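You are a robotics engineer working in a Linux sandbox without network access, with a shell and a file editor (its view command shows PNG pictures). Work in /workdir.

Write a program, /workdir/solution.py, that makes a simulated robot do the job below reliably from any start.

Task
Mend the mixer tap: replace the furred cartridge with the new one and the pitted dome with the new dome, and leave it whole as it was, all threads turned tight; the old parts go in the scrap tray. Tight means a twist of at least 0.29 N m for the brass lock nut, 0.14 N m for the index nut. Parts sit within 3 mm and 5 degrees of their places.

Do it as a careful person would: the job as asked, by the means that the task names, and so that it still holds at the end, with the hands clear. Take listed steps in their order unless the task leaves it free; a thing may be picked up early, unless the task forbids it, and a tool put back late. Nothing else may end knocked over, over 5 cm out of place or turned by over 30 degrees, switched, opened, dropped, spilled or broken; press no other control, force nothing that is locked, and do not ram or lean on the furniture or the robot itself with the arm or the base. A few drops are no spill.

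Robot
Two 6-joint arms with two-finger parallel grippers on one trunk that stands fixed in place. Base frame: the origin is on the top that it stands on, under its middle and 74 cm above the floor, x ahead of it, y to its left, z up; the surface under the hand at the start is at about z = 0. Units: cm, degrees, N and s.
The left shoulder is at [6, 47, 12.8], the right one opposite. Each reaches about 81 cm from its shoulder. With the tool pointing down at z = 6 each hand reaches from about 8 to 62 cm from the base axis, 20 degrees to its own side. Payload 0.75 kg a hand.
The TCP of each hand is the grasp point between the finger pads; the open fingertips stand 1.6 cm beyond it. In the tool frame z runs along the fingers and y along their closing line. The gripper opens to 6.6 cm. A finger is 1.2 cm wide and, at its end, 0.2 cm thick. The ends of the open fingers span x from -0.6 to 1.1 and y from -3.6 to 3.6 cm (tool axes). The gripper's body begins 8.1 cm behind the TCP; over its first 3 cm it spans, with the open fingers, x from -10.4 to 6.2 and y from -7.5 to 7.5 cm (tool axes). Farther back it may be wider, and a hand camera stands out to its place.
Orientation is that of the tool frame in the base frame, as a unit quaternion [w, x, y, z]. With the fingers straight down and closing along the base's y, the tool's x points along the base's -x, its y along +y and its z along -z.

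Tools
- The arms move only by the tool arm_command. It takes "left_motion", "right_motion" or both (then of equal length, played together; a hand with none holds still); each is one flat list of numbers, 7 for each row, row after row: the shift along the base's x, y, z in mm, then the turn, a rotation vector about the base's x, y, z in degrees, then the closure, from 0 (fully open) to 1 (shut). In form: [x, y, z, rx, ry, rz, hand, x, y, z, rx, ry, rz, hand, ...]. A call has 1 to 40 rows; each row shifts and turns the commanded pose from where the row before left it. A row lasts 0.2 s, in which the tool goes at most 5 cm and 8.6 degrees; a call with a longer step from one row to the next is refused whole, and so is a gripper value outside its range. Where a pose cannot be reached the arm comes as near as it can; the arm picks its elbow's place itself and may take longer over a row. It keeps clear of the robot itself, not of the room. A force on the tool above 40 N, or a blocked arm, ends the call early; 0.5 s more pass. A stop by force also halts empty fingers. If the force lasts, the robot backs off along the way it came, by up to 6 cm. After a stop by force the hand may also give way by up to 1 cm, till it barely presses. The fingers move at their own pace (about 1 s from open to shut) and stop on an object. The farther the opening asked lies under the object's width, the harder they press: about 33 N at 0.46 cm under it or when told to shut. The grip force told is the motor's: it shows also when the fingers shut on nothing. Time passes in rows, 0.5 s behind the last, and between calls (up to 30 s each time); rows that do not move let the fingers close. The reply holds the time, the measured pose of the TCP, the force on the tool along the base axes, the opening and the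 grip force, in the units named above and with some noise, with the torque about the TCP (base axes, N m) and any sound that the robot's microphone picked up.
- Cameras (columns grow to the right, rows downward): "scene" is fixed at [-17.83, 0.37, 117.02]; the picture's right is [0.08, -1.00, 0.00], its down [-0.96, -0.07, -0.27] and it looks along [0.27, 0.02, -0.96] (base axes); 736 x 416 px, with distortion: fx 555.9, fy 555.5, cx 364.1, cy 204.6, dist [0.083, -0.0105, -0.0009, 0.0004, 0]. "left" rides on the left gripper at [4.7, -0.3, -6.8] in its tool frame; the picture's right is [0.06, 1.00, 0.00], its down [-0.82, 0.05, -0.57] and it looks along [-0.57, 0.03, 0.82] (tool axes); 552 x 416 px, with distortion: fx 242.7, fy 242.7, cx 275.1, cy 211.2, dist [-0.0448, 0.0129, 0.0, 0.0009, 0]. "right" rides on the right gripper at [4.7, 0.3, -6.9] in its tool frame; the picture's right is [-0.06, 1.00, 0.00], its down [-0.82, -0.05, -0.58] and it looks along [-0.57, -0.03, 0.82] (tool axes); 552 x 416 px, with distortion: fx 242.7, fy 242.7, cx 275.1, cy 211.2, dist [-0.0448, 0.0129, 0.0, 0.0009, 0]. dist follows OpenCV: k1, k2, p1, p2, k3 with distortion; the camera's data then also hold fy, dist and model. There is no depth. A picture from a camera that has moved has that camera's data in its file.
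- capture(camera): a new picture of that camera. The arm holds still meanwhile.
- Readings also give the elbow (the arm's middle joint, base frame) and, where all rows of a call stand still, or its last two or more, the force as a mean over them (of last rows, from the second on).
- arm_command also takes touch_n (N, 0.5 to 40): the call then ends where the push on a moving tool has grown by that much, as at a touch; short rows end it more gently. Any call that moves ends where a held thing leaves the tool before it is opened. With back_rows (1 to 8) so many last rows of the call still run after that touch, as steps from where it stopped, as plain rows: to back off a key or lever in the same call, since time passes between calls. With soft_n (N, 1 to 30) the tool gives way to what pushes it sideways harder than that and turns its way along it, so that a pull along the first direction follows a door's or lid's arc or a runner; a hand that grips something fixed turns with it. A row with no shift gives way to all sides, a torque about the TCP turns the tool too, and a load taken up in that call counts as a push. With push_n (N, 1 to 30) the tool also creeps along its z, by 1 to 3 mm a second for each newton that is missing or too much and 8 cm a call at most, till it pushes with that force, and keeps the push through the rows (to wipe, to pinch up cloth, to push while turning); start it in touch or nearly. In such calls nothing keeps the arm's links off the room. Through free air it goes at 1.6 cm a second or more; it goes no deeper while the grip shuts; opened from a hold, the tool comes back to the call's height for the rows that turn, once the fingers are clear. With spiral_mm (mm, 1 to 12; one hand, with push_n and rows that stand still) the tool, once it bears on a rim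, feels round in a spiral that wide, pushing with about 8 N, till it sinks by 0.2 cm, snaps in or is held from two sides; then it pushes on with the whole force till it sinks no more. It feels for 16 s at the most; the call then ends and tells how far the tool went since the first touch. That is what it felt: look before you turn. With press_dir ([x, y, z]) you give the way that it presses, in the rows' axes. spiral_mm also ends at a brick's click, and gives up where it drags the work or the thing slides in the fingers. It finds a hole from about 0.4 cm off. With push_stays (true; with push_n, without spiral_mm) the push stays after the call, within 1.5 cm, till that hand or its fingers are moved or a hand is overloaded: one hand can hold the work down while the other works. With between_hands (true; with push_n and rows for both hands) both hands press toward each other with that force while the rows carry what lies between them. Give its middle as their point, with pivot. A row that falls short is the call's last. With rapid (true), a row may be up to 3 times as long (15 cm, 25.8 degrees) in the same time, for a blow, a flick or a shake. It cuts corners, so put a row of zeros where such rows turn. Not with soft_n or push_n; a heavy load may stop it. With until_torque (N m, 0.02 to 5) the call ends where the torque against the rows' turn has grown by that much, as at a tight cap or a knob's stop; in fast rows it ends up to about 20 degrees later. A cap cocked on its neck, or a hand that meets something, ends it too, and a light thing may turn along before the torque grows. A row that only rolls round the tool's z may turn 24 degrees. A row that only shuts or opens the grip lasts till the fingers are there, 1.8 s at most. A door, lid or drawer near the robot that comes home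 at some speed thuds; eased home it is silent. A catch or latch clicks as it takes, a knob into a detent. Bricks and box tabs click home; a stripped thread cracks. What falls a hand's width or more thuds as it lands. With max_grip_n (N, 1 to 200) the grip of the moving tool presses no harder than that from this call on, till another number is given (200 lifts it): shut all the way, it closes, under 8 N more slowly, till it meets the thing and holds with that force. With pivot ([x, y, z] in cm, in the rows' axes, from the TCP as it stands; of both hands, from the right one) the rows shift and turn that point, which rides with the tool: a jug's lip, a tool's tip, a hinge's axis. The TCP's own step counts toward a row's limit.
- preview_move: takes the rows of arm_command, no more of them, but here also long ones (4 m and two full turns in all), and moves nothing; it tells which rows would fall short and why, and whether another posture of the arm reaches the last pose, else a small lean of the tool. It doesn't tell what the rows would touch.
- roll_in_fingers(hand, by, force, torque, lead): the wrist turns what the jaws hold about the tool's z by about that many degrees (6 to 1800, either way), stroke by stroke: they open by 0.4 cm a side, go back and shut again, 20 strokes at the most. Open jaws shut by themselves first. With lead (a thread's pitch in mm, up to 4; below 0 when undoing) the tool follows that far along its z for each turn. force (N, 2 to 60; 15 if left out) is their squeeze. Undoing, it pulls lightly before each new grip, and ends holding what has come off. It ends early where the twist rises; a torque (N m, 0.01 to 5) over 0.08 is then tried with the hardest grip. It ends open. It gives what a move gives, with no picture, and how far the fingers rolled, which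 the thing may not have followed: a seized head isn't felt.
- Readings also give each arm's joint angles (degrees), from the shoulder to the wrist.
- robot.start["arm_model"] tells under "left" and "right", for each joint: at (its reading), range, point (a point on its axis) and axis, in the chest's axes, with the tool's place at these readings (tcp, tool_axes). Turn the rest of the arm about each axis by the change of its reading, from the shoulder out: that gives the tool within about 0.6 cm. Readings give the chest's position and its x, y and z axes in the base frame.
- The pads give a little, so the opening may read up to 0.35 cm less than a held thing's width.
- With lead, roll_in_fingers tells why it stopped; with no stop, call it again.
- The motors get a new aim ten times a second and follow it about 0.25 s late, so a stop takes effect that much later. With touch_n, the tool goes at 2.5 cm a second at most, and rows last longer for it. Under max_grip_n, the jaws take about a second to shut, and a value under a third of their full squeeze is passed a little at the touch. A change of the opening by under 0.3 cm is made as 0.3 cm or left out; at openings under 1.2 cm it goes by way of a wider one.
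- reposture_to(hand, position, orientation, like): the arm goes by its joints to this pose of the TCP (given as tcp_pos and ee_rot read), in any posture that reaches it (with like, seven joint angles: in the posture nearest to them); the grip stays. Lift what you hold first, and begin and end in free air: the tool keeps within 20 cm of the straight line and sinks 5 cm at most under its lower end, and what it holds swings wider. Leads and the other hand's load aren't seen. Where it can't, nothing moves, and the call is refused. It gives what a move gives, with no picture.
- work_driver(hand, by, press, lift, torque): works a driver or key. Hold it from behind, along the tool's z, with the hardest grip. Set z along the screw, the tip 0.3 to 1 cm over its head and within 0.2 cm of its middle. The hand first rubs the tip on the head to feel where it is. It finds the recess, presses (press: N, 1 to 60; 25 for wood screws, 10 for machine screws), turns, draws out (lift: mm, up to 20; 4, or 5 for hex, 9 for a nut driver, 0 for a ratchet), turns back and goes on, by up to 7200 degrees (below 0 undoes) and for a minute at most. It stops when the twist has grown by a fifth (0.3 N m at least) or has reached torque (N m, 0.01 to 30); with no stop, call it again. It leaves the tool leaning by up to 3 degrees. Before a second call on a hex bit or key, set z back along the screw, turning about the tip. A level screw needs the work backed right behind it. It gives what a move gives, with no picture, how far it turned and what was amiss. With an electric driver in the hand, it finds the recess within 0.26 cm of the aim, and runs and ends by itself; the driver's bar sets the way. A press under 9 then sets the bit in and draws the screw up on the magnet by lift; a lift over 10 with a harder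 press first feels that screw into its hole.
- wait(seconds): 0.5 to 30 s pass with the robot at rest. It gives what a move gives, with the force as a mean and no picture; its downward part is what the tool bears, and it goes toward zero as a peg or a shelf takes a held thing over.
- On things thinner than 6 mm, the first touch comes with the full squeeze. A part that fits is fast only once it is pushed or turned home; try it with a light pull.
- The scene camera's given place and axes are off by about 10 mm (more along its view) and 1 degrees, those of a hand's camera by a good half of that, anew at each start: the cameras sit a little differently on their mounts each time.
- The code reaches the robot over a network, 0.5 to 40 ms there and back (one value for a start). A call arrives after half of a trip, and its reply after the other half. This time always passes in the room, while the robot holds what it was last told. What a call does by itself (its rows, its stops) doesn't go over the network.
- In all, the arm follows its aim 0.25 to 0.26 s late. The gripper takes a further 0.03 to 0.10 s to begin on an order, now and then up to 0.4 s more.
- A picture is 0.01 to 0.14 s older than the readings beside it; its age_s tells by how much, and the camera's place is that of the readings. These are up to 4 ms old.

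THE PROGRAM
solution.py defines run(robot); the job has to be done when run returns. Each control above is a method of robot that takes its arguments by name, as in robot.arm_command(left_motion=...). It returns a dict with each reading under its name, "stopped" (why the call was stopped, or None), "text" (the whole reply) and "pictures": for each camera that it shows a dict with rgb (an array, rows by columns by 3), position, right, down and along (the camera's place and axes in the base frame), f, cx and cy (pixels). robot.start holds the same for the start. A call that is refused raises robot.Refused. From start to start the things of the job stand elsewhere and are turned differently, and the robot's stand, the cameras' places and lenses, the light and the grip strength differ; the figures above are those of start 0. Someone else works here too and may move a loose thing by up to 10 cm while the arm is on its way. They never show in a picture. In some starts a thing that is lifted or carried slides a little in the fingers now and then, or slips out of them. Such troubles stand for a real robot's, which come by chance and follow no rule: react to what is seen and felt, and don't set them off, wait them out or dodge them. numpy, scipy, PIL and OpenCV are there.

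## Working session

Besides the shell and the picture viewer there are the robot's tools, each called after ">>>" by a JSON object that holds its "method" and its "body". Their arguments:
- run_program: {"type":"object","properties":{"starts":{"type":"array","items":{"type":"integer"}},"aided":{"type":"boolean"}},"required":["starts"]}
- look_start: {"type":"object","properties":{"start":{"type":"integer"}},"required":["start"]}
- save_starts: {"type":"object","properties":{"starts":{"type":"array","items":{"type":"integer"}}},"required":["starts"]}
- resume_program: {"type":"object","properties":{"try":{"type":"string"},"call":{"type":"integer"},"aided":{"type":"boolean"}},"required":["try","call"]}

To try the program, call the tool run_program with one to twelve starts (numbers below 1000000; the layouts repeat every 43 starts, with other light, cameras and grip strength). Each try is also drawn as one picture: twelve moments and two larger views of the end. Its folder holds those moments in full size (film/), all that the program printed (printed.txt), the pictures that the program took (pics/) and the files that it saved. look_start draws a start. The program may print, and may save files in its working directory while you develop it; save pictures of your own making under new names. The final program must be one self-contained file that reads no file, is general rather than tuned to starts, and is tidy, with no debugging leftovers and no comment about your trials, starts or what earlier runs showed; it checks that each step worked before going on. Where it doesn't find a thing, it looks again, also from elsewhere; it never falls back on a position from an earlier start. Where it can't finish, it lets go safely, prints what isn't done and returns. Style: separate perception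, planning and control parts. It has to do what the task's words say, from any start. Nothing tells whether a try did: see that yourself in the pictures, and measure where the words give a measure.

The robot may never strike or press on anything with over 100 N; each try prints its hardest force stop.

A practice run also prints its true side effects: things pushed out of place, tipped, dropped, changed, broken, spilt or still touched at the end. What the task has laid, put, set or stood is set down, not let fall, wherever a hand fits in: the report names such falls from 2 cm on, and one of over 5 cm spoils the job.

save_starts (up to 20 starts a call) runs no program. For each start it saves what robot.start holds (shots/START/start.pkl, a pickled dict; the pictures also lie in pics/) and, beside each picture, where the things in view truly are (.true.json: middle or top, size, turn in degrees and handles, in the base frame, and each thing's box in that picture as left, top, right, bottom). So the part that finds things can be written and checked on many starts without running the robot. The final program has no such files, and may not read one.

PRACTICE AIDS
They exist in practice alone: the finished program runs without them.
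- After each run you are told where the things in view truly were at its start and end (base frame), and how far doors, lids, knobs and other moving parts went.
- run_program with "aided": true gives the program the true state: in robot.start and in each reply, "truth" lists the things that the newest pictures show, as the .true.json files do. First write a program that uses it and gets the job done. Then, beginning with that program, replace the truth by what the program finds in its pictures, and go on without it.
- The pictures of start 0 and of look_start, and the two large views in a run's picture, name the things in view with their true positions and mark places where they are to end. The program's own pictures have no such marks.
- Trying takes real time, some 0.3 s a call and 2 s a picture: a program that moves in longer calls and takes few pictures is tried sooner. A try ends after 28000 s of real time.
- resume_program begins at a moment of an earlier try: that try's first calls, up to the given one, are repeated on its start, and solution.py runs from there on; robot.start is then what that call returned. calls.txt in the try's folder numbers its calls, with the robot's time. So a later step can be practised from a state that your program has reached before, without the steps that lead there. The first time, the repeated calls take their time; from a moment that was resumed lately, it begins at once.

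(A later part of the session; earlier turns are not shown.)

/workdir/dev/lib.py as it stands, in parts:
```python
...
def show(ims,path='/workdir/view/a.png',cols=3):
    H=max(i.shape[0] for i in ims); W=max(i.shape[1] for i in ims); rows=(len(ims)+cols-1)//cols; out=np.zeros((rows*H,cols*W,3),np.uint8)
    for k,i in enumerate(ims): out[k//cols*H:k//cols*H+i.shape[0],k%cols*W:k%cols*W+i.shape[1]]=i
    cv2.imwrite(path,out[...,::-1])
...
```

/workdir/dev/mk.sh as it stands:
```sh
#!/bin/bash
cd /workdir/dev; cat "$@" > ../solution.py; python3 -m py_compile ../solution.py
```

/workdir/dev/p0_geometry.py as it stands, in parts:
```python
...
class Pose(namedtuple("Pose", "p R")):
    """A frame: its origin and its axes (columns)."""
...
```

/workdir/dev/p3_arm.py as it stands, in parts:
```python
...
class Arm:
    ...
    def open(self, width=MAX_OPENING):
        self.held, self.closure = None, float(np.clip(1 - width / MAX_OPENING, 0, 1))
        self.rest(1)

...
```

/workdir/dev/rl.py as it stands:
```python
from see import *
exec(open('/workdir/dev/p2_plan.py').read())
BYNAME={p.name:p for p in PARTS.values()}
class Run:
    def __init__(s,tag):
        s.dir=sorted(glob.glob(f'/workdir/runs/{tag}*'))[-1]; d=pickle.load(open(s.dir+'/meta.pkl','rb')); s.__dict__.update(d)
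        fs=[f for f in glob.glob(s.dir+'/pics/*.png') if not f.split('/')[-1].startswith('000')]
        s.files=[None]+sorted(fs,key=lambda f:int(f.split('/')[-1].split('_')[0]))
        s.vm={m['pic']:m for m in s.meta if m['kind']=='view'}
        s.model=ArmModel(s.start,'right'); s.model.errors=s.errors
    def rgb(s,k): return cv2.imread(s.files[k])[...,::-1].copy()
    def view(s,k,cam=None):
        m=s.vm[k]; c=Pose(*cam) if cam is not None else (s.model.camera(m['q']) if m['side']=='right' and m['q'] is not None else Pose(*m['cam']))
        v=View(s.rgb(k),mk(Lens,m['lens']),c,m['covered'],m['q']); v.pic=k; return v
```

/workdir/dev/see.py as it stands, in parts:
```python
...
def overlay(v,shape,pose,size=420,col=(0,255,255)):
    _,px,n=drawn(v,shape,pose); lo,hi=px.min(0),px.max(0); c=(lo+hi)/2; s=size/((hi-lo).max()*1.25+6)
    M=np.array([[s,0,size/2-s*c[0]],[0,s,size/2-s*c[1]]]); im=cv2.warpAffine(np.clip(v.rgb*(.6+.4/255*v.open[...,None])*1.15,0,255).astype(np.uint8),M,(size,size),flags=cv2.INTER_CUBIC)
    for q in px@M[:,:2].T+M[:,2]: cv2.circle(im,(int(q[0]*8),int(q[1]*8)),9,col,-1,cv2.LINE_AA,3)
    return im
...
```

```bash
cd /workdir/dev && grep -v 'close 30\|  find' ../runs/029_start8/log.txt | sed -n '14,$p' | cut -c1-200 | head -120
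```

```text
  71    measure index nut [23.88 -4.88 19.7 ]/119 3.00 0.80 -> [23.88 -4.87 19.69]/119 TRUE [24.  -5.  19.7] tilt 0 err [ 0.    0.01 -0.01]
  76    slide [23.88 -4.87 21.69]/y-53/t0 4.00 -> -0.32 p [24.04 -4.73 21.36] F [3.8 8.4 3.8]
  82   > unscrew index nut [0.08, 5.00, 0.14]
 161   inspect -> None index nut hold [ 0.06 -0.01  1.94] pitch -0.4 s0.73 TRUE [24.1 -4.8 21.5] tilt 1 err [ 0.02  0.06 -0.03]
 161  > park
 166   > set_down [ 40. -18.   0.] .
 170    inspect -> None index nut hold [ 0.06 -0.    1.96] pitch -0.2 s0.72 TRUE [ 39.9 -18.    2.9] tilt 1 err [ 0.26 -0.1   0.26]
 179    slide [ 40.05 -17.95   0.96]/y45/t0 3.00 -> 1.23 p [ 40.24 -17.86   2.19] F [ 3.1  3.3 11.3]
 184    measure index nut [ 40.21 -17.9    0.  ]/-143 2.00 0.80 -> [ 40.12 -17.87   0.26]/-143 TRUE [ 40.  -17.9   0. ] tilt 0 err [ 0.24 -0.09  0.26]
 184 > remove lever .
 184  > detach lever
 184   > grip lever [23.88 -4.88 17.3 ]/119 [23.88 -4.88 19.3 ]/y-241/t0
 191    measure lever [23.88 -4.88 17.3 ]/119 3.00 0.80 -> [23.91 -4.91 17.29]/119 TRUE [24.02 -4.99 17.3 ] tilt 0 err [ 0.01 -0.05 -0.01]
 202    slide [23.91 -4.91 19.29]/y-241/t0 4.00 -> -0.02 p [23.93 -4.95 19.27] F [3.5 7.3 1.5]
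 207   TEXT arm_command ['heard: pop']
 209   slide [23.97 -4.97 20.76]/y-241/t0 30.00 -> 0.03 p [23.93 -4.98 20.73] F [ 1.4  2.1 -3.5]
 212   inspect -> None lever hold [-0.04 -0.01  1.92] pitch -0.1 s0.56 TRUE [24.02 -5.19 20.8 ] tilt 0 err [-0.02  0.04  0.13]
 212  > park
 217   > set_down [ 46. -27.   0.] .
 221    inspect -> None lever hold [ 0.   -0.04  2.05] pitch 1.7 s0.36 TRUE [ 45.73 -27.17   3.  ] tilt 1 err [ 0.17 -0.11  0.4 ]
 227    slide [ 45.99 -26.96   1.05]/y27/t0 3.00 -> 1.30 p [ 46.06 -27.01   2.35] F [ 0.  -0.8  7.2]
 232    measure lever [ 46.07 -27.05   0.  ]/28 2.00 0.80 -> [ 46.06 -26.98   0.33]/27 TRUE [ 45.93 -27.07   0.  ] tilt 0 err [ 0.25 -0.04  0.33]
 232 > remove pitted dome .
 232  > detach pitted dome
 232   > grip pitted dome [23.88 -4.88 12.9 ]/119 [23.88 -4.88 15.9 ]/y67/t0
 239    measure pitted dome [23.88 -4.88 12.9 ]/119 3.00 0.80 -> [23.94 -4.92 13.01]/119 TRUE [24.  -5.  12.9] tilt 0 err [ 0.06 -0.04  0.11]
 245    slide [23.94 -4.92 16.01]/y67/t0 4.00 -> -0.00 p [24.08 -4.91 16.01] F [1.6 1.2 2.5]
 253   slide [23.9  -4.89 17.36]/y67/t1 30.00 -> -0.07 p [23.89 -4.82 17.43] F [-0.4 -3.  -2.6]
 256   inspect -> None pitted dome hold [ 0.06 -0.02  2.93] pitch -0.6 s0.69 TRUE [23.9 -5.  21.4] tilt 0 err [ 0.07 -0.02  0.02]
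 256  > scrap
 256   > locate_tray
 265   > set_down [ 35.13 -36.43   0.4 ] .
 269    inspect -> None pitted dome hold [ 0.07 -0.04  3.  ] pitch -0.1 s0.76 TRUE [ 35.1 -36.5   3.5] tilt 1 err [ 0.19 -0.08  0.3 ]
 275    slide [ 35.15 -36.33   2.4 ]/y60/t1 3.00 -> 1.26 p [ 35.23 -36.29   3.66] F [ 0.5 -1.7  9.9]
 280    measure pitted dome [ 35.23 -36.38   0.4 ]/112 2.00 0.80 -> [ 35.16 -36.27   0.82]/112 TRUE [ 35.1 -36.4   0.4] tilt 0 err [0.18 0.01 0.42]
 280 > remove lock nut .
 280  > detach lock nut
 280   > grip lock nut [23.88 -4.88 13.  ]/119 [23.88 -4.88 15.7 ]/y-53/t0
 287    measure lock nut [23.88 -4.88 13.  ]/119 3.00 0.80 -> [23.89 -4.86 13.16]/119 TRUE [24. -5. 13.] tilt 0 err [0.01 0.02 0.16]
 293    slide [23.89 -4.86 15.86]/y-53/t0 4.00 -> -0.17 p [23.89 -4.92 15.69] F [1.7 2.1 2.5]
 299   > unscrew lock nut [0.15, 3.00, 0.29]
 351   inspect -> None lock nut hold [-0.09 -0.03  2.72] pitch 0.6 s0.56 TRUE [23.9 -5.1 21. ] tilt 3 err [ 0.03 -0.01  0.27]
 351  > park
 356   > set_down [ 50. -38.   0.] .
 360    inspect -> None lock nut hold [-0.1  -0.02  2.74] pitch 0.6 s0.58 TRUE [ 49.8 -38.1   2.8] tilt 2 err [ 0.24 -0.07  0.66]
 366    slide [ 49.87 -38.01   1.74]/y15/t1 3.00 -> 1.60 p [ 50.01 -37.93   3.34] F [ 3.  -0.6  7.6]
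 371    measure lock nut [ 50.15 -37.91   0.  ]/-172 2.00 0.80 -> [ 50.17 -37.84   0.51]/-172 TRUE [ 50. -38.   0.] tilt 0 err [0.29 0.04 0.51]
 371 > remove furred cartridge .
 371  > detach furred cartridge
 371   > grip furred cartridge [23.88 -4.88 10.6 ]/119 [23.88 -4.88 16.1 ]/y67/t0
 378    measure furred cartridge [23.88 -4.88 10.6 ]/119 3.00 0.80 -> [23.92 -4.94 10.6 ]/119 TRUE [24.  -5.  10.6] tilt 0 err [ 0.05 -0.07  0.  ]
 384    slide [23.92 -4.94 16.1 ]/y67/t0 4.00 -> -0.14 p [24.06 -4.9  15.96] F [3.4 6.4 0.1]
 407   slide [23.99 -4.95 19.55]/y67/t0 30.00 -> -2.54 p [24.09 -4.57 22.09] F [-0.1 -0.3 -2.1]
 410   inspect -> None furred cartridge hold [ 0.13 -0.03  5.29] pitch 0.8 s0.60 TRUE [24.3 -4.5 17.3] tilt 4 err [0.11 0.23 0.28]
 410  > scrap
 410   > locate_tray
 418   > set_down [ 28.41 -33.03   0.4 ] .
 422    inspect -> None furred cartridge hold [ 0.13 -0.05  5.32] pitch 1.0 s0.72 TRUE [ 28.4 -33.    3.6] tilt 1 err [ 0.07 -0.12  0.24]
 429    slide [ 28.44 -32.96   4.72]/y30/t1 3.00 -> 1.21 p [ 28.5  -32.94   5.93] F [-0.7 -0.7 12. ]
 434    measure furred cartridge [ 28.5 -33.    0.4]/83 2.00 0.80 -> [ 28.48 -32.9    0.64]/83 TRUE [ 28.4 -33.    0.4] tilt 0 err [ 0.2  -0.03  0.24]
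 434 > install new cartridge
 434  > pick new cartridge
 434   > locate new cartridge
 439   plan_pick right new cartridge [ 27.77 -16.26  -0.06]/0 -> [ 27.77 -16.26   5.44]/y90/t10 room 2.5
 439   > grip new cartridge [ 27.77 -16.26  -0.06]/0 [ 27.77 -16.26   5.44]/y90/t10
 444    measure new cartridge [ 27.77 -16.26  -0.06]/0 3.00 0.80 -> [ 27.87 -16.48   0.11]/-0 TRUE [ 27.8 -16.5   0. ] tilt 0 err [ 0.2  -0.1   0.11]
 449    slide [ 27.87 -16.48   5.61]/y90/t10 4.00 -> -0.13 p [ 27.89 -16.45   5.47] F [-0.4  1.3  1.2]
 453   inspect -> None new cartridge hold [ 1.02 -0.    5.26] pitch 10.0 s0.69 TRUE [ 27.8 -16.4   4. ] tilt 0 err [ 0.2  -0.1   0.06]
 453  > mount new cartridge
 453   > lower_onto_tap . 14.40 10.60 20.00
 459    inspect -> None new cartridge hold [ 1.03 -0.01  5.25] pitch 9.9 s0.77 TRUE [24.  -5.  13.9] tilt 1 err [ 0.04 -0.08  0.01]
 473    slide [23.9  -4.78 18.45]/y75/t10 9.00 -> 0.38 p [23.95 -4.85 18.83] F [ 3.1  3.8 17.1]
 476    slide [23.9  -4.78 19.75]/y75/t10 25.00 -> 0.01 p [23.94 -4.77 19.74] F [3.2 6.4 1.5]
 491    slide [24.02 -4.78 18.45]/y75/t10 9.00 -> 0.39 p [24.03 -4.85 18.84] F [-1.4 -2.5 12.7]
 494    slide [24.02 -4.78 19.75]/y75/t10 25.00 -> -0.19 p [24.07 -4.83 19.94] F [-3.6 -7.5 -3.3]
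 509    slide [23.9  -4.66 18.45]/y75/t10 9.00 -> 0.36 p [23.98 -4.81 18.81] F [ 1.5 -0.3 13.8]
 514    slide [23.9  -4.66 19.75]/y75/t10 25.00 -> -0.67 p [24.12 -4.32 20.41] F [-0.4  0.9 -2.8]
 528    slide [23.78 -4.78 18.45]/y75/t10 9.00 -> 0.77 p [23.74 -4.79 19.22] F [ 1.   1.9 12.2]
 530    slide [23.78 -4.78 19.75]/y75/t10 25.00 -> -0.22 p [23.66 -4.67 19.97] F [ 0.3  1.8 -1.4]
 540    slide [23.9  -4.9  18.45]/y75/t10 9.00 -> 0.36 p [24.01 -4.81 18.81] F [ 3.4  5.8 13.1]
 543    slide [23.9  -4.9  19.75]/y75/t10 25.00 -> -0.03 p [23.88 -4.94 19.77] F [-1.  -0.8 -3.6]
 558    slide [24.15 -4.78 18.45]/y75/t10 9.00 -> 0.40 p [24.04 -4.84 18.85] F [-0.4 -0.5 12.3]
 562    slide [24.15 -4.78 19.75]/y75/t10 25.00 -> -0.46 p [24.14 -4.5  20.21] F [ 0.5  1.5 -3.8]
 570    settle failed [0.1  0.01 0.22]
 576    slide [24.02 -4.56 18.45]/y75/t10 9.00 -> 0.77 p [23.98 -4.51 19.22] F [ 1.8  2.6 12.7]
 579    slide [24.02 -4.56 19.75]/y75/t10 25.00 -> -0.14 p [24.06 -4.5  19.89] F [2.6 6.  0. ]
 593    slide [23.77 -4.56 18.45]/y75/t10 9.00 -> 0.80 p [23.82 -4.46 19.25] F [ 1.3  1.1 14.4]
 594    slide [23.77 -4.56 19.75]/y75/t10 25.00 -> -0.01 p [23.81 -4.44 19.76] F [-0.1  0.7 -3.5]
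 607    slide [23.65 -4.78 18.45]/y75/t10 9.00 -> 0.78 p [23.64 -4.77 19.23] F [ 2.   2.9 12.5]
 609    slide [23.65 -4.78 19.75]/y75/t10 25.00 -> -0.06 p [23.62 -4.81 19.8 ] F [-0.3  1.4 -4.9]
 617    settle failed [-0.09 -0.03 -0.01]
 623    slide [23.77 -4.99 18.45]/y75/t10 9.00 -> 0.76 p [23.81 -5.05 19.21] F [-0.1 -1.6 12.3]
 624    slide [23.77 -4.99 19.75]/y75/t10 25.00 -> 0.03 p [23.88 -4.78 19.72] F [-2.6 -4.6 -3. ]
 632    settle failed [ 0.04  0.08 -0.06]
 641    slide [24.02 -4.99 18.45]/y75/t10 9.00 -> 0.38 p [23.98 -4.91 18.83] F [-0.4  0.2 15. ]
 647    slide [24.02 -4.99 19.75]/y75/t10 25.00 -> -1.09 p [24.21 -4.57 20.84] F [ 0.1  1.3 -3.2]
 647    !! TROUBLE in lower_onto_tap the new cartridge doesn't go onto the tap p [24.21 -4.57 20.84] w 3.33
 647  > free_hand
 647   > park
 652    > set_down [ 38. -50.   0.] .
 656     inspect -> None new cartridge hold [1.03 0.   5.28] pitch 10.3 s0.73 TRUE [ 37.9 -50.2   3.1] tilt 1 err [0.2  0.01 0.28]
 663     slide [ 38.1  -50.     4.37]/y0/t10 3.00 -> 1.29 p [ 38.13 -49.96   5.67] F [-5.3  1.2  9.2]
 668     measure new cartridge [ 38.03 -49.96   0.  ]/-90 2.00 0.80 -> [ 38.05 -49.91   0.21]/-90 TRUE [ 37.9 -50.1   0. ] tilt 0 err [0.27 0.06 0.21]
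 670  > pick new cartridge
 670   > locate new cartridge
 674   plan_pick right new cartridge [ 38.26 -49.76  -0.07]/-0 -> [ 38.26 -49.76   5.43]/y0/t0 room 5.9
 674   > grip new cartridge [ 38.26 -49.76  -0.07]/-0 [ 38.26 -49.76   5.43]/y0/t0
 679    measure new cartridge [ 38.26 -49.76  -0.07]/-0 3.00 0.80 -> [ 38.03 -49.91   0.22]/-0 TRUE [ 37.9 -50.1   0. ] tilt 0 err [0.25 0.07 0.22]
 683    measure new cartridge [ 38.03 -49.91   0.22]/-0 3.00 0.80 -> [ 38.04 -49.93   0.23]/-0 TRUE [ 37.9 -50.1   0. ] tilt 0 err [0.26 0.05 0.23]
 689    slide [ 38.04 -49.93   5.73]/y0/t0 4.00 -> -0.07 p [ 38.1  -49.93   5.66] F [ 0.  -0.4  2.1]
 693   inspect -> None new cartridge hold [-0.01 -0.    5.32] pitch -1.1 s0.70 TRUE [ 37.9 -50.1   4. ] tilt 0 err [0.23 0.05 0.27]
 693  > mount new cartridge
 693   > lower_onto_tap . 14.40 10.60 20.00
 699    inspect -> None new cartridge hold [ 0.03 -0.    5.32] pitch -0.7 s0.77 TRUE [24.  -4.9 13.9] tilt 1 err [ 0.01 -0.16  0.04]
 708    slide [23.91 -4.76 18.41]/y75/t1 9.00 -> 0.39 p [23.99 -4.8  18.8 ] F [ 2.   3.2 13.4]
 711    slide [23.91 -4.76 19.71]/y75/t1 25.00 -> -0.02 p [23.9  -4.73 19.73] F [ 0.7  0.5 -4.8]
 725    slide [24.03 -4.76 18.41]/y75/t1 9.00 -> 0.79 p [24.06 -4.64 19.2 ] F [-0.3  1.4 13.3]
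 727    slide [24.03 -4.76 19.71]/y75/t1 25.00 -> 0.04 p [23.98 -4.71 19.67] F [3.6 8.8 1.3]
 739    slide [23.91 -4.64 18.41]/y75/t1 9.00 -> 0.78 p [24.05 -4.61 19.19] F [ 2.2  0.9 16.6]
 741    slide [23.91 -4.64 19.71]/y75/t1 25.00 -> -0.23 p [23.85 -4.49 19.94] F [-0.3  1.1 -4.1]
```

```bash
cd /workdir/dev && grep -v 'close 30\|  find' ../runs/029_start0/log.txt | sed -n '14,$p' | cut -c1-220 | grep -v '> grip\|> detach\|> park\|> locate\|> set_down\|> pick\|> mount'
```

```text
  72    measure index nut [19.04 -5.25 19.7 ]/120 3.00 0.80 -> [19.01 -5.22 19.79]/120 TRUE [19.  -5.  19.7] tilt 0 err [-0.02  0.03  0.09]
  79    slide [19.01 -5.22 21.79]/y-47/t0 4.00 -> -0.01 p [19.   -5.04 21.78] F [3.8 8.5 3.5]
  81   > unscrew index nut [0.08, 5.00, 0.14]
 210    !! TROUBLE in unscrew the index nut doesn't come off its thread p [19.03 -5.23 22.07] w 2.3
 210  > free_hand
 218    measure index nut [19.04 -5.25 19.7 ]/120 3.00 0.80 -> [19.05 -5.25 19.95]/120 TRUE [19.  -5.  20.1] tilt 0 err [ 0.01 -0.   -0.15]
 229    slide [19.05 -5.25 21.95]/y-47/t0 4.00 -> -0.08 p [19.03 -5.22 21.86] F [-1.1  0.1  2.3]
 230   > unscrew index nut [0.08, 5.00, 0.14]
 250    TEXT arm_command ['stopped in row 7 (right hand): the held thing left the tool; the commanded pose is now the measured one']
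 250    !! TROUBLE in unscrew the part left the fingers p [17.37 -4.93 22.12] w 0.0
 250  > free_hand
 260    measure index nut [19.04 -5.25 19.7 ]/120 3.00 0.80 -> [19.03 -5.23 19.96]/120 TRUE [19. -5. 20.] tilt 0 err [-0.01  0.02 -0.04]
 265    slide [19.03 -5.23 21.96]/y-47/t0 4.00 -> -0.01 p [18.9  -5.24 21.96] F [2.7 9.3 3.8]
 267   > unscrew index nut [0.08, 5.00, 0.14]
 273   inspect -> None index nut hold [-0.03 -0.01  1.99] pitch 0.1 s0.61 TRUE [19.  -5.2 21.4] tilt 1 err [-0.08  0.03 -0.08]
 283    inspect -> None index nut hold [-0.05 -0.03  2.05] pitch -0.4 s0.72 TRUE [ 15.9 -23.6   3.4] tilt 0 err [ 0.04 -0.01 -0.1 ]
 293    slide [ 15.95 -24.03   1.05]/y60/t0 3.00 -> 0.88 p [ 15.97 -24.1    1.93] F [ 0.9 -0.7 15.3]
 298    measure index nut [ 16.02 -24.07   0.  ]/-132 2.00 0.80 -> [ 16.01 -24.07  -0.14]/-132 TRUE [ 15.9 -23.8   0. ] tilt 0 err [ 0.07 -0.02 -0.14]
 298 > remove lever .
 305    measure lever [19.04 -5.25 17.3 ]/120 3.00 0.80 -> [19.03 -5.26 17.3 ]/120 TRUE [19.02 -4.99 17.3 ] tilt 0 err [-0.03 -0.02 -0.  ]
 312    slide [19.03 -5.26 19.3 ]/y-240/t0 4.00 -> -0.04 p [19.06 -5.26 19.26] F [2.6 7.3 2. ]
 317   TEXT arm_command ['heard: pop']
 318   slide [19.   -5.25 20.72]/y-239/t0 30.00 -> 0.04 p [19.06 -5.18 20.68] F [-2.9 -9.4 -3.1]
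 321   inspect -> None lever hold [-0.01 -0.01  1.9 ] pitch -0.0 s0.52 TRUE [19.02 -4.89 21.3 ] tilt 0 err [ 0.04  0.03 -0.03]
 330    inspect -> None lever hold [-0.09  0.06  2.13] pitch 0.7 s0.39 TRUE [ 39.87 -24.83   3.5 ] tilt 0 err [ 0.11  0.29 -0.3 ]
 340    slide [ 39.96 -25.09   1.13]/y33/t0 3.00 -> 0.68 p [ 39.96 -25.04   1.82] F [-1.9 -0.3  7. ]
 345    measure lever [ 40.   -24.94   0.  ]/30 2.00 0.80 -> [ 39.98 -25.01  -0.16]/33 TRUE [ 39.87 -24.93   0.  ] tilt 0 err [ 0.07  0.16 -0.16]
 345 > remove pitted dome .
 352    measure pitted dome [19.04 -5.25 12.9 ]/120 3.00 0.80 -> [19.02 -5.22 12.99]/120 TRUE [19.  -5.  12.9] tilt 0 err [-0.01  0.03  0.09]
 358    slide [19.02 -5.22 15.99]/y73/t0 4.00 -> -0.03 p [18.98 -5.25 15.96] F [0.1 1.1 3. ]
 365   slide [19.03 -5.28 17.46]/y73/t0 30.00 -> -0.04 p [19.1  -5.26 17.5 ] F [-1.6 -4.6 -2.5]
 368   inspect -> None pitted dome hold [-0.05  0.02  2.98] pitch -1.0 s0.71 TRUE [19.  -5.  21.3] tilt 1 err [0.01 0.1  0.11]
 368  > scrap
 380    inspect -> None pitted dome hold [-0.04 -0.02  3.  ] pitch -0.5 s0.81 TRUE [ 28.4 -40.1   3.9] tilt 1 err [ 0.02  0.02 -0.  ]
 388    slide [ 28.55 -40.39   2.4 ]/y45/t1 3.00 -> 0.93 p [ 28.63 -40.38   3.33] F [-1.2 -0.9 12.2]
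 393    measure pitted dome [ 28.64 -40.39   0.4 ]/93 2.00 0.80 -> [ 28.68 -40.41   0.46]/93 TRUE [ 28.5 -40.2   0.4] tilt 0 err [0.15 0.04 0.06]
 393 > remove lock nut .
 400    measure lock nut [19.04 -5.25 13.  ]/120 3.00 0.80 -> [18.98 -5.2  13.13]/120 TRUE [19. -5. 13.] tilt 0 err [-0.06  0.05  0.13]
 408    slide [18.98 -5.2  15.83]/y-47/t0 4.00 -> 0.01 p [18.87 -5.24 15.84] F [0.  1.1 3.4]
 410   > unscrew lock nut [0.15, 3.00, 0.29]
 455   inspect -> None lock nut hold [0.14 0.   2.73] pitch 1.0 s0.57 TRUE [19.1 -4.9 20.6] tilt 2 err [ 0.06 -0.09  0.29]
 464    inspect -> None lock nut hold [0.15 0.01 2.74] pitch 1.3 s0.59 TRUE [ 25.9 -23.9   3.3] tilt 2 err [-0.02  0.06  0.14]
 473    slide [ 26.08 -23.94   1.75]/y45/t1 3.00 -> 1.04 p [ 26.18 -23.81   2.79] F [ 1.7  1.6 10.9]
 478    measure lock nut [ 26.12 -23.86   0.  ]/-147 2.00 0.80 -> [ 26.1  -23.91   0.11]/-147 TRUE [ 26.1 -23.7   0. ] tilt 0 err [-0.03  0.05  0.11]
 478 > remove furred cartridge .
 485    measure furred cartridge [19.04 -5.25 10.6 ]/120 3.00 0.80 -> [19.02 -5.27 10.61]/120 TRUE [19.  -5.  10.6] tilt 0 err [-0.02 -0.02  0.01]
 494    slide [19.02 -5.27 16.11]/y73/t0 4.00 -> 0.04 p [19.04 -5.29 16.15] F [1.7 3.4 2.5]
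 510   slide [18.98 -5.33 19.56]/y73/t0 30.00 -> -0.44 p [19.02 -5.22 20.  ] F [-0.3 -0.4 -4.1]
 513   inspect -> None furred cartridge hold [-0.05 -0.01  5.32] pitch -0.6 s0.66 TRUE [19.  -4.9 14.9] tilt 2 err [0.06 0.16 0.13]
 513  > scrap
 526    inspect -> None furred cartridge hold [-0.05  0.03  5.33] pitch -0.5 s0.70 TRUE [ 23.2 -34.9   3.8] tilt 1 err [-0.01 -0.06 -0.01]
 534    slide [ 23.39 -35.13   4.73]/y45/t1 3.00 -> 0.97 p [ 23.51 -35.09   5.7 ] F [-0.9 -1.4 14.9]
 539    measure furred cartridge [ 23.52 -35.05   0.4 ]/93 2.00 0.80 -> [ 23.53 -35.06   0.44]/93 TRUE [ 23.5 -34.8   0.4] tilt 0 err [-0.   -0.01  0.04]
 539 > install new cartridge
 545   plan_pick right new cartridge [ 7.51 -9.2  -0.11]/0 -> [ 7.51 -9.2   5.39]/y60/t0 room 2.4
 550    measure new cartridge [ 7.51 -9.2  -0.11]/0 3.00 0.80 -> [ 7.42 -9.36 -0.06]/0 TRUE [ 7.4 -9.   0. ] tilt 0 err [-0.01 -0.11 -0.06]
 559    slide [ 7.42 -9.36  5.44]/y60/t0 4.00 -> -0.05 p [ 7.41 -9.42  5.4 ] F [-0.4 -1.2  1.3]
 563   inspect -> None new cartridge hold [ 0.09 -0.01  5.38] pitch 0.1 s0.69 TRUE [ 7.4 -9.1  4. ] tilt 0 err [-0.01 -0.09 -0.03]
 563   > lower_onto_tap . 14.40 10.60 20.00
 569    inspect -> None new cartridge hold [ 0.13 -0.01  5.39] pitch 0.3 s0.77 TRUE [19.  -4.9 14.3] tilt 0 err [-0.06 -0.07  0.  ]
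 578    slide [19.06 -5.13 18.49]/y75/t0 9.00 -> -0.20 p [19.05 -5.1  18.29] F [-0.2  0.   8.2]
 595    slide [19.06 -5.13 15.49]/y75/t0 20.00 -> 0.49 p [19.04 -5.14 15.98] F [ 0.2  0.7 24.2]
 597   > check_seat new cartridge
 601    measure new cartridge [19.04 -5.25 10.6 ]/120 1.50 1.00 -> [19.03 -5.29 10.67]/120 TRUE [19.  -5.  10.6] tilt 0 err [-0.   -0.04  0.07]
 601 > install lock nut
 607   plan_pick right lock nut [ 26.13 -23.84  -0.  ]/0 -> [ 26.13 -23.84   2.7 ]/y45/t0 room 3.2
 612    measure lock nut [ 26.13 -23.84  -0.  ]/0 3.00 0.80 -> [ 26.13 -23.95   0.11]/0 TRUE [ 26.1 -23.7   0. ] tilt 0 err [-0.    0.01  0.11]
 617    slide [ 26.13 -23.95   2.81]/y45/t0 4.00 -> -0.06 p [ 26.07 -24.01   2.75] F [ 0.1 -0.3  2.9]
 622   inspect -> None lock nut hold [0.   0.   2.65] pitch 0.0 s0.62 TRUE [ 26.2 -23.6   4. ] tilt 0 err [0.02 0.   0.11]
 632   wrist_friction -> 0.06
 632   > lower_onto_tap . 16.40 13.45 4.00
 638    inspect -> None lock nut hold [-0.    0.01  2.61] pitch -1.4 s0.61 TRUE [18.9 -4.9 20.8] tilt 0 err [0.05 0.   0.17]
 651    slide [19.03 -5.24 17.71]/y-167/t0 4.00 -> 0.05 p [18.99 -5.25 17.76] F [1.7 6.9 1.4]
 657    slide [19.03 -5.24 15.56]/y-167/t0 4.00 -> 0.68 p [19.05 -5.27 16.24] F [-0.4 -4.5  9.4]
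 657   > screw_on lock nut [0.15, 3.00, 0.29] 0.06
 664    _turn_until_tight [0.15, 3.00, 0.29] 0.06 40.00 -> None z 16.14 [0.04 0.03 0.11 0.15 0.12 0.13 0.14 0.17 0.14]
 679    _turn_until_tight [0.15, 3.00, 0.29] 0.06 40.00 -> None z 15.73 [0.15 0.13 0.11 0.17 0.15 0.15]
 710    _turn_until_tight [0.15, 3.00, 0.29] 0.06 10.00 -> None z 15.64 [0.15 0.1  0.11 0.1  0.11 0.15 0.13 0.13 0.11 0.13 0.13 0.14 0.16 0.18 0.16 0.13 0.15 0.17 0.11 0.13 0.14 0.13]
 740    _turn_until_tight [0.15, 3.00, 0.29] 0.06 10.00 -> None z 15.56 [0.17 0.16 0.15 0.16 0.16 0.13 0.18 0.1  0.12 0.17 0.13 0.17 0.18 0.15 0.14 0.17 0.15 0.18 0.11 0.15 0.1  0.08]
 764    _turn_until_tight [0.15, 3.00, 0.29] 0.06 10.00 -> 0.52 z 15.91 [0.14 0.14 0.17 0.15 0.17 0.16 0.14 0.13 0.17 0.15 0.16 0.43 0.59]
 767   > check_seat lock nut
 771    measure lock nut [19.04 -5.25 13.  ]/120 1.50 1.00 -> [18.98 -5.34 13.18]/120 TRUE [19. -5. 13.] tilt 0 err [-0.05 -0.09  0.18]
 771 > install new dome
 776   plan_pick right new dome [ 33.21 -14.46  -0.04]/-0 -> [ 33.21 -14.46   2.96]/y75/t0 room 2.7
 781    measure new dome [ 33.21 -14.46  -0.04]/-0 3.00 0.80 -> [ 33.23 -14.28  -0.13]/-0 TRUE [ 33.2 -14.1   0. ] tilt 0 err [-0.    0.07 -0.13]
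 789    slide [ 33.23 -14.28   2.87]/y75/t0 4.00 -> -0.06 p [ 33.35 -14.24   2.81] F [0.9 1.3 2.3]
 796   inspect -> None new dome hold [ 0.05 -0.01  3.11] pitch -0.5 s0.58 TRUE [ 33.  -14.2   4. ] tilt 0 err [-0.01  0.03  0.02]
 796   > lower_onto_tap . 16.90 12.90 5.00
 802    inspect -> None new dome hold [0.07 0.01 3.04] pitch -0.8 s0.57 TRUE [19.1 -5.1 20.9] tilt 1 err [-0.04  0.02  0.08]
 810    settle failed [0.05 0.12 0.06]
 816    slide [19.07 -5.16 18.64]/y75/t1 5.00 -> -0.03 p [19.06 -5.09 18.61] F [1.6 2.6 1.1]
 826    slide [19.07 -5.16 15.44]/y75/t1 5.00 -> 0.58 p [19.06 -5.11 16.02] F [ 0.4  2.1 11. ]
 828   > check_seat new dome
 832    measure new dome [19.04 -5.25 12.9 ]/120 1.50 1.00 -> [19.08 -5.13 12.98]/120 TRUE [19.  -4.9 12.9] tilt 0 err [0.05 0.02 0.08]
 832 > install lever
 837   plan_pick right lever [ 39.98 -25.09   0.01]/33 -> [ 39.98 -25.09   2.01]/y33/t0 room 7.5
 842    measure lever [ 39.98 -25.09   0.01]/33 3.00 0.80 -> [ 39.94 -25.02  -0.2 ]/34 TRUE [ 39.87 -24.93   0.  ] tilt 0 err [ 0.03  0.16 -0.2 ]
 847    slide [ 39.94 -25.02   1.8 ]/y33/t0 4.00 -> -0.03 p [ 40.07 -25.02   1.77] F [1.3 0.7 2.3]
 854   inspect -> None lever hold [0.08 0.   1.65] pitch 0.1 s0.41 TRUE [ 39.87 -24.83   3.9 ] tilt 0 err [-0.03  0.14 -0.09]
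 854   > lower_onto_tap . 21.10 17.30 10.00
 860    inspect -> None lever hold [ 0.08 -0.01  1.65] pitch 0.4 s0.53 TRUE [18.97 -4.92 20.8 ] tilt 0 err [-0.01 -0.01  0.05]
 870    slide [18.99 -5.19 21.45]/y-240/t0 9.00 -> -0.01 p [19.09 -5.09 21.44] F [3.3 7.8 2. ]
 882    slide [18.99 -5.19 18.45]/y-240/t0 10.00 -> 0.62 p [19.01 -5.14 19.07] F [-0.5 -1.2 13.3]
 884   > push_home lever 1.80 30.00
 905    TEXT arm_command ['heard: snap']
 905    slide [19.04 -5.25 20.5 ]/y-240/t0 30.00 -> 0.88 p [19.04 -5.28 21.38] F [ 0.2 -0.4 24.3]
 907   > check_seat lever
 911    measure lever [19.04 -5.25 17.3 ]/120 1.50 1.00 -> [19.36 -5.72 17.96]/121 TRUE [18.97 -5.02 17.3 ] tilt 0 err [ 0.35 -0.45  0.66]
 911    !! TROUBLE in check_seat the lever doesn't sit in its place p [19.09 -5.14 22.23] w 6.01
 911  > free_hand
 919    measure lever [19.04 -5.25 17.3 ]/120 3.00 0.80 -> [19.   -5.31 17.37]/118 TRUE [18.97 -5.02 17.3 ] tilt 0 err [-0.   -0.04  0.07]
 925    slide [19.   -5.31 19.37]/y-240/t0 4.00 -> -0.07 p [19.03 -5.33 19.3 ] F [2.4 5.6 3. ]
 932   TEXT arm_command ['heard: pop']
 933   slide [19.01 -5.3  20.75]/y-239/t0 30.00 -> -0.53 p [19.05 -5.35 21.28] F [-2.9 -7.8 -5.6]
 936   inspect -> None lever hold [-0.03  0.01  1.95] pitch 0.4 s0.54 TRUE [18.97 -5.22 21.1 ] tilt 1 err [-0.03  0.04  0.04]
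 936   > lower_onto_tap . 21.10 17.30 10.00
 941    inspect -> None lever hold [-0.03  0.    1.89] pitch -0.2 s0.52 TRUE [19.02 -5.09 21.  ] tilt 1 err [ 0.01  0.05 -0.  ]
 946    slide [19.06 -5.29 21.69]/y-239/t0 9.00 -> 0.02 p [19.14 -5.31 21.7 ] F [3.7 9.1 1.5]
 957    slide [19.06 -5.29 18.69]/y-239/t0 10.00 -> 0.62 p [19.06 -5.29 19.31] F [ 0.4  2.6 15.9]
 959   > push_home lever 1.80 30.00
 979    TEXT arm_command ['heard: snap']
 979    slide [19.04 -5.25 20.5 ]/y-239/t0 30.00 -> 0.86 p [19.05 -5.23 21.36] F [-0.9  1.6 25.7]
 981   > check_seat lever
 985    measure lever [19.04 -5.25 17.3 ]/120 1.50 1.00 -> [19.   -5.25 17.27]/119 TRUE [19.02 -4.99 17.3 ] tilt 0 err [-0.06 -0.01 -0.03]
 985 > install index nut
 990   plan_pick right index nut [ 16.03 -24.09   0.02]/-0 -> [ 16.03 -24.09   2.02]/y60/t0 room 4.4
 995    measure index nut [ 16.03 -24.09   0.02]/-0 3.00 0.80 -> [ 15.99 -24.11  -0.04]/-0 TRUE [ 15.9 -23.8   0. ] tilt 0 err [ 0.06 -0.06 -0.04]
1002    slide [ 15.99 -24.11   1.96]/y60/t0 4.00 -> -0.02 p [ 16.05 -24.03   1.94] F [-0.1  1.9  2.7]
1009   inspect -> None index nut hold [-0.07 -0.03  1.84] pitch 0.1 s0.75 TRUE [ 16.  -23.7   4.2] tilt 0 err [ 0.06 -0.03 -0.17]
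1019   wrist_friction -> 0.06
1019   > lower_onto_tap . 21.10 20.60 2.00
1025    inspect -> None index nut hold [-0.02 -0.02  1.79] pitch 0.4 s0.67 TRUE [19.  -5.  20.9] tilt 0 err [ 0.03  0.05 -0.07]
1030    slide [19.06 -5.26 21.59]/y-167/t0 2.00 -> 0.22 p [19.05 -5.26 21.8 ] F [2.2 6.4 6.7]
1032    slide [19.06 -5.26 21.89]/y-167/t0 2.00 -> 0.05 p [19.05 -5.25 21.84] F [-0.1 -1.3 -3.4]
1032   > screw_on index nut [0.08, 5.00, 0.14] 0.06
1042    _turn_until_tight [0.08, 5.00, 0.14] 0.06 40.00 -> None z 21.77 [0.01 0.07 0.09 0.1  0.12 0.15 0.13 0.13 0.09 0.08]
1053    _turn_until_tight [0.08, 5.00, 0.14] 0.06 40.00 -> None z 21.72 [0.1  0.13 0.11 0.1  0.12 0.11]
1065    _turn_until_tight [0.08, 5.00, 0.14] 0.06 40.00 -> None z 21.70 [0.11 0.13 0.14 0.14 0.11 0.13]
1079    _turn_until_tight [0.08, 5.00, 0.14] 0.06 40.00 -> None z 21.64 [0.17 0.13 0.14 0.13 0.1  0.1  0.13]
1095    _turn_until_tight [0.08, 5.00, 0.14] 0.06 40.00 -> None z 21.62 [0.11 0.11 0.12 0.13 0.11 0.12]
1143    _turn_until_tight [0.08, 5.00, 0.14] 0.06 10.00 -> None z 21.57 [0.07 0.09 0.12 0.06 0.09 0.1  0.16 0.13 0.11 0.1  0.15 0.15 0.11 0.15 0.1  0.15 0.1  0.12 0.14 0.14 0.11 0.15]
1176    _turn_until_tight [0.08, 5.00, 0.14] 0.06 10.00 -> 0.24 z 21.67 [0.12 0.11 0.11 0.17 0.17 0.17 0.21 0.26 0.27 0.31]
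1179   > check_seat index nut
1183    measure index nut [19.04 -5.25 19.7 ]/120 1.50 1.00 -> [19.   -5.19 19.58]/120 TRUE [19.  -5.  19.7] tilt 0 err [-0.03  0.06 -0.12]
1183 > free_hand
1188 END t 1284.0 real 1171 cpu 27 mem 230
```

```bash
cd /workdir/dev && grep -n -B7 -A9 'TEXT.*stopped\|TROUBLE' ../runs/029_start12/log.txt | cut -c1-240 | head -90; grep -E 'turn_until|wrist_fr' ../runs/029_start12/log.txt | cut -c20-200
```

```text
24- 103    close 30.00 -> 2.27
25- 114    close 30.00 -> 2.27
26- 123    close 30.00 -> 2.27
27- 134    close 30.00 -> 2.27
28- 142    close 30.00 -> 2.27
29- 151    close 30.00 -> 2.23
30- 161    close 30.00 -> 2.29
31: 163    TEXT arm_command ['stopped in row 6 (right hand): the force on the tool passed its limit at 46 N (the readings are from after the stop); the commanded pose is now the measured one']
32: 163    !! TROUBLE in unscrew the part left the fingers p [27.16 -5.67 21.98] w 0.0
33- 163  > free_hand
34- 168  > detach index nut
35- 168   > grip index nut [28.89 -5.05 19.7 ]/120 [28.89 -5.05 21.7 ]/y-59/t0
36- 173       find 22 index nut [[28.88 -5.07 19.93]/120 s0.73]
37- 173    measure index nut [28.89 -5.05 19.7 ]/120 3.00 0.80 -> [28.88 -5.07 19.93]/120 TRUE [29.  -5.  20.1] tilt 0 err [-0.01 -0.02 -0.17]
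38- 181    slide [28.88 -5.07 21.93]/y-59/t0 4.00 -> -0.01 p [28.86 -4.97 21.92] F [ 4.3 10.2  3.8]
39- 190    close 30.00 -> 2.25
40- 190   > unscrew index nut [0.08, 5.00, 0.14]
41- 196   inspect -> None index nut hold [ 0.05 -0.01  1.78] pitch -0.5 s0.74 TRUE [29.  -5.2 21.5] tilt 1 err [-0.01 -0.03  0.05]
--
136- 557  > pick lock nut
137- 557   > locate lock nut
138- 562       find 54 lock nut [[ 40.21 -35.03   0.1 ]/0 s0.66, [ 39.43 -31.43  -0.02]/0 s0.01, [ 40.47 -38.62   0.  ]/0 s0.01]
139- 562   plan_pick right lock nut [ 40.21 -35.03   0.1 ]/0 -> [ 40.21 -35.03   2.8 ]/y15/t0 room 4.2
140- 562   > grip lock nut [ 40.21 -35.03   0.1 ]/0 [ 40.21 -35.03   2.8 ]/y15/t0
141- 567       find 55 lock nut []
142- 567    measure lock nut [ 40.21 -35.03   0.1 ]/0 3.00 0.80 -> None
143: 567    !! TROUBLE in grip the lock nut is not where it was p [ 40.38 -34.88   6.41] w 6.37
144- 567  > free_hand
145- 570  > pick lock nut
146- 570   > locate lock nut
147- 573       find 56 lock nut [[ 34.24 -30.39  -0.2 ]/-0 s0.79, [ 30.68 -30.84   0.01]/-0 s0.03, [ 36.36 -29.91   0.01]/0 s0.02]
148- 573   plan_pick right lock nut [ 34.24 -30.39  -0.2 ]/-0 -> [ 34.24 -30.39   2.5 ]/y30/t0 room 2.6
149- 573   > grip lock nut [ 34.24 -30.39  -0.2 ]/-0 [ 34.24 -30.39   2.5 ]/y30/t0
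150- 578       find 57 lock nut [[ 34.23 -30.35  -0.4 ]/0 s0.58, [ 35.77 -28.79   0.03]/-0 s0.05, [ 34.56 -26.68  -0.24]/-0 s0.02]
151- 578    measure lock nut [ 34.24 -30.39  -0.2 ]/-0 3.00 0.80 -> [ 34.23 -30.35  -0.4 ]/0 TRUE [ 34.4 -30.3   0. ] tilt 0 err [-0.06  0.   -0.4 ]
152- 584    slide [ 34.23 -30.35   2.3 ]/y30/t0 4.00 -> -0.02 p [ 34.24 -30.28   2.29] F [0.7 0.9 2.1]
on -> 0.06
_tight [0.15, 3.00, 0.29] 0.06 40.00 -> None z 15.39 [0.07 0.05 0.05 0.08 0.09 0.14 0.13 0.15 0.1 ]
_tight [0.15, 3.00, 0.29] 0.06 40.00 -> None z 15.74 [0.14 0.1  0.13 0.15 0.15 0.11]
_tight [0.15, 3.00, 0.29] 0.06 10.00 -> None z 15.71 [0.15 0.13 0.1  0.14 0.14 0.14 0.13 0.13 0.14 0.12 0.1  0.12 0.12 0.12 0.14 0.12 0.15 0.1  0.12 0.09 0.11 0.12]
_tight [0.15, 3.00, 0.29] 0.06 10.00 -> None z 15.61 [0.12 0.09 0.12 0.11 0.11 0.13 0.17 0.12 0.12 0.11 0.09 0.13 0.13 0.09 0.1  0.12 0.11 0.08 0.13 0.12 0.13 0.13]
_tight [0.15, 3.00, 0.29] 0.06 10.00 -> 0.59 z 15.78 [0.16 0.12 0.14 0.1  0.16 0.13 0.17 0.19 0.16 0.16 0.13 0.49 0.68]
on -> 0.07
_tight [0.08, 5.00, 0.14] 0.07 40.00 -> None z 21.99 [0.07 0.07 0.06 0.06 0.09 0.11 0.03 0.07 0.08]
_tight [0.08, 5.00, 0.14] 0.07 10.00 -> None z 21.73 [0.07 0.09 0.08 0.11 0.11 0.09 0.12 0.06 0.08 0.1  0.04 0.09 0.1  0.05 0.07 0.09 0.05 0.1  0.06 0.11 0.11 0.09]
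_tight [0.08, 5.00, 0.14] 0.07 40.00 -> None z 21.80 [0.07 0.11 0.1  0.07 0.11 0.08]
_tight [0.08, 5.00, 0.14] 0.07 40.00 -> None z 21.83 [0.13 0.1  0.06 0.05 0.11 0.07]
_tight [0.08, 5.00, 0.14] 0.07 10.00 -> None z 21.57 [0.08 0.08 0.07 0.1  0.09 0.07 0.11 0.08 0.05 0.08 0.09 0.08 0.07 0.07 0.1  0.09 0.12 0.12 0.07 0.07 0.1  0.09]
_tight [0.08, 5.00, 0.14] 0.07 10.00 -> 0.24 z 21.70 [0.1  0.1  0.09 0.12 0.08 0.07 0.1  0.12 0.08 0.08 0.13 0.08 0.1  0.11 0.07 0.16 0.2  0.24 0.24 0.27 0.31 0.34]
```

```bash
cd /workdir/dev && sed -n '150,166p' ../runs/029_start12/calls.txt; cat > x_p.py <<'E'

np.set_printoptions(precision=2, suppress=True, linewidth=220)
def tell(r,tag=''):
    ex=[l for l in r['text'].split('\n') if l and not l.startswith(('t:','left_','right_','chest','right joints allow','left joints allow','stops so far','taken'))]
    print(tag,np.array(r['right_tcp_pos']),'F',np.array(r['right_wrist_force']),'T',np.array(r['right_wrist_torque']),'w',r['right_grip_width'],'j6',r['right_joint angles'][6],ex)
def nut(r,name='index nut'):
    print('   ',[(t['centre'],t['yaw'],t['tilt']) for t in r.get('truth',[]) if name in t['name']])
def axis_of(r):
    w,x,y,z=r['right_ee_rot']; return Rotation.from_quat([x,y,z,w]).as_matrix()[:,2]
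E
cat > x_q.py <<'E'
def run(robot):
    r=robot.start; tell(r); ax=axis_of(r); nut(robot.capture(camera='right'))
    for k in range(11):
        r=robot.arm_command(right_motion=[0,0,0,*map(float,-21.8*ax),1.0]); tell(r,k); nut(robot.capture(camera='right'))
        if r['stopped']: break
E
./mk.sh p0_geometry.py x_p.py x_q.py
```

```text
150 193.2 s arm_command
151 194.1 s arm_command
152 195.2 s arm_command
153 198.0 s arm_command
154 199.1 s arm_command
155 200.2 s arm_command
156 201.2 s arm_command
157 202.1 s arm_command
158 204.8 s arm_command
159 205.8 s arm_command
160 206.7 s arm_command
161 207.8 s arm_command
162 208.9 s arm_command
163 210.7 s arm_command
164 211.6 s arm_command
165 212.9 s arm_command
166 214.1 s arm_command
```

>>> {"method": "resume_program", "body": {"try": "029_start12", "call": 162, "aided": true}}

```text
start 12: the program ran to its end; ended at 213 s after 9 calls; force stops 0; side effects: mixer top is still touched; picture: runs/030_start12/film.png
truly, at the start (base frame, cm): new cartridge middle [19.9, -21.7, 5.0], turned -28.0 degrees; new dome middle [41.1, -22.1, 2.2], turned 114.0 degrees; tap lever middle [27.3, -2.0, 19.0], turned -150.0 degrees; index nut middle [29.0, -5.0, 20.5], turned -150.0 degrees; pitted dome middle [29.0, -5.0, 15.1], turned -150.0 degrees; mixer scrap top [24.1, -38.1, 0.4], turned -68.0 degrees; scrap tray middle [24.1, -38.1, 1.3], turned -68.0 degrees; large float middle [10.0, -29.0, 1.3], turned -79.0 degrees; tap leaflet middle [50.6, 15.5, 13.3], turned -88.0 degrees
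truly, at the end (base frame, cm): new cartridge middle [19.9, -21.7, 5.0], turned -28.0 degrees; new dome middle [41.1, -22.1, 2.2], turned 114.0 degrees; tap lever middle [27.3, -2.0, 19.0], turned -150.0 degrees; index nut middle [29.0, -5.0, 20.8], turned -32.0 degrees; pitted dome middle [29.0, -5.0, 15.1], turned -150.0 degrees; mixer scrap top [24.1, -38.1, 0.4], turned -68.0 degrees; tap leaflet middle [50.6, 15.5, 13.3], turned -88.0 degrees; large float middle [10.0, -29.0, 1.3], turned -79.0 degrees; scrap tray middle [24.1, -38.1, 1.3], turned -68.0 degrees
 [28.93 -4.8  21.98] F [ -5.7 -11.4   0.1] T [ 0.19  0.03 -0.08] w 2.29 j6 121.9 []
    [([29.0, -5.0, 20.9], 83.0, 0)]
0 [28.77 -4.61 21.96] F [-6.3 -9.  -0.2] T [ 0.1  -0.11 -0.4 ] w 2.3 j6 101.3 []
    [([29.0, -5.0, 20.9], 85.0, 0)]
1 [28.29 -4.57 21.97] F [ -7.4 -12.2   0.8] T [ 0.12 -0.08 -0.1 ] w 2.16 j6 79.0 []
    [([29.0, -5.0, 20.9], 85.0, 0)]
2 [27.85 -4.88 21.96] F [-13.  -18.6  -0.2] T [ 0.16 -0.18 -0.31] w 1.85 j6 57.1 []
    [([29.0, -5.0, 20.9], 85.0, 0)]
3 [27.27 -3.98 22.17] F [0.6 2.2 0.9] T [-0.01  0.08  0.01] w 0.0 j6 34.7 ['stopped in row 1 (right hand): the held thing left the tool; the commanded pose is now the measured one']
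    [([29.0, -5.0, 20.8], -32.0, 0)]
```

```bash
cd /workdir/dev && cat > x_q.py <<'E'
def run(robot):
    r=robot.start; tell(r); ax=axis_of(r)
    for k in range(10):
        r=robot.arm_command(right_motion=[0,0,2.5,0,0,0,1.0]); tell(r,k)
        if k%3==0: nut(robot.capture(camera='right'))
        if r['stopped']: break
E
./mk.sh p0_geometry.py x_p.py x_q.py
```

```text
(no output)
```

>>> {"method": "resume_program", "body": {"try": "029_start12", "call": 162, "aided": true}}

```text
start 12: the program ran to its end; ended at 216 s after 14 calls; force stops 0; side effects: mixer top is still touched; picture: runs/031_start12/film.png
truly, at the start (base frame, cm): new cartridge middle [19.9, -21.7, 5.0], turned -28.0 degrees; new dome middle [41.1, -22.1, 2.2], turned 114.0 degrees; tap lever middle [27.3, -2.0, 19.0], turned -150.0 degrees; index nut middle [29.0, -5.0, 20.5], turned -150.0 degrees; pitted dome middle [29.0, -5.0, 15.1], turned -150.0 degrees; mixer scrap top [24.1, -38.1, 0.4], turned -68.0 degrees; scrap tray middle [24.1, -38.1, 1.3], turned -68.0 degrees; large float middle [10.0, -29.0, 1.3], turned -79.0 degrees; tap leaflet middle [50.6, 15.5, 13.3], turned -88.0 degrees
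truly, at the end (base frame, cm): new cartridge middle [19.9, -21.7, 5.0], turned -28.0 degrees; new dome middle [41.1, -22.1, 2.2], turned 114.0 degrees; tap lever middle [27.3, -2.0, 19.0], turned -150.0 degrees; index nut middle [29.1, -4.9, 23.5], turned 83.0 degrees; furred cartridge middle [29.0, -5.0, 15.6], turned -150.0 degrees; pitted dome middle [29.0, -5.0, 15.1], turned -150.0 degrees; mixer scrap top [24.1, -38.1, 0.4], turned -68.0 degrees; tap leaflet middle [50.6, 15.5, 13.3], turned -88.0 degrees; large float middle [10.0, -29.0, 1.3], turned -79.0 degrees; scrap tray middle [24.1, -38.1, 1.3], turned -68.0 degrees
 [28.93 -4.8  21.98] F [ -5.7 -11.4   0.1] T [ 0.19  0.03 -0.08] w 2.29 j6 121.9 []
0 [28.93 -4.79 21.98] F [ -5.2 -11.9  -2.6] T [ 0.24 -0.18 -0.07] w 2.29 j6 121.9 []
    [([29.0, -5.0, 20.9], 83.0, 0)]
1 [28.95 -4.7  22.3 ] F [-3.9 -7.8 -5.1] T [ 0.1   0.01 -0.02] w 2.29 j6 121.9 []
2 [28.98 -4.66 22.72] F [-4.  -9.1 -6.3] T [ 0.08 -0.01 -0.09] w 2.29 j6 121.9 []
3 [28.99 -4.68 22.96] F [-5.1 -8.5 -4.5] T [ 0.08 -0.05 -0.06] w 2.29 j6 121.8 []
    [([29.1, -4.9, 21.9], 83.0, 0)]
4 [28.98 -4.67 23.25] F [-4.9 -9.4 -4.9] T [ 0.04 -0.05 -0.04] w 2.29 j6 121.8 []
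5 [28.96 -4.7  23.44] F [-4.3 -9.6 -5.5] T [ 0.06 -0.04 -0.04] w 2.29 j6 121.8 []
6 [28.96 -4.69 23.7 ] F [-4.  -7.8 -4.5] T [ 0.12 -0.02 -0.07] w 2.29 j6 121.8 []
    [([29.1, -4.9, 22.6], 83.0, 0)]
7 [28.97 -4.64 23.98] F [-5.8 -9.8 -5.4] T [ 0.06 -0.04 -0.09] w 2.29 j6 121.7 []
8 [29.   -4.66 24.22] F [-4.4 -9.7 -5.2] T [ 0.08 -0.04 -0.04] w 2.29 j6 121.7 []
9 [29.   -4.64 24.58] F [-4.9 -9.5 -5.8] T [ 0.08 -0.01 -0.04] w 2.29 j6 121.7 []
    [([29.1, -4.9, 23.5], 83.0, 0)]
```

```bash
cd /workdir/dev && cat > t5.py <<'E'
exec(open('/workdir/dev/rl.py').read())
ims=[]
for tag in('029_start0','029_start12'):
    R=Run(tag)
    for name in('lock nut','lever'):
        ms=[m for m in R.meta if m['kind'] in('find','held') and m['shape']==name and m['res'] and m.get('reach',0)<=3]
        pick=[ms[0],ms[1],ms[-1],ms[-2]] if name=='lock nut' else [ms[0],ms[2],ms[3],ms[5]]
        for m in pick:
            v=R.view(m['pic'],m['cam']); p=Pose(*m['res'][0][0]); im=overlay(v,BYNAME[name].shape,p,380); cv2.putText(im,'%d %s %.2f'%(m['pic'],m['kind'],m['res'][0][1]),(4,16),0,.55,(255,255,0),2); ims.append(im)
show(ims,cols=4)
E
python3 t5.py
```

```text
(no output)
```

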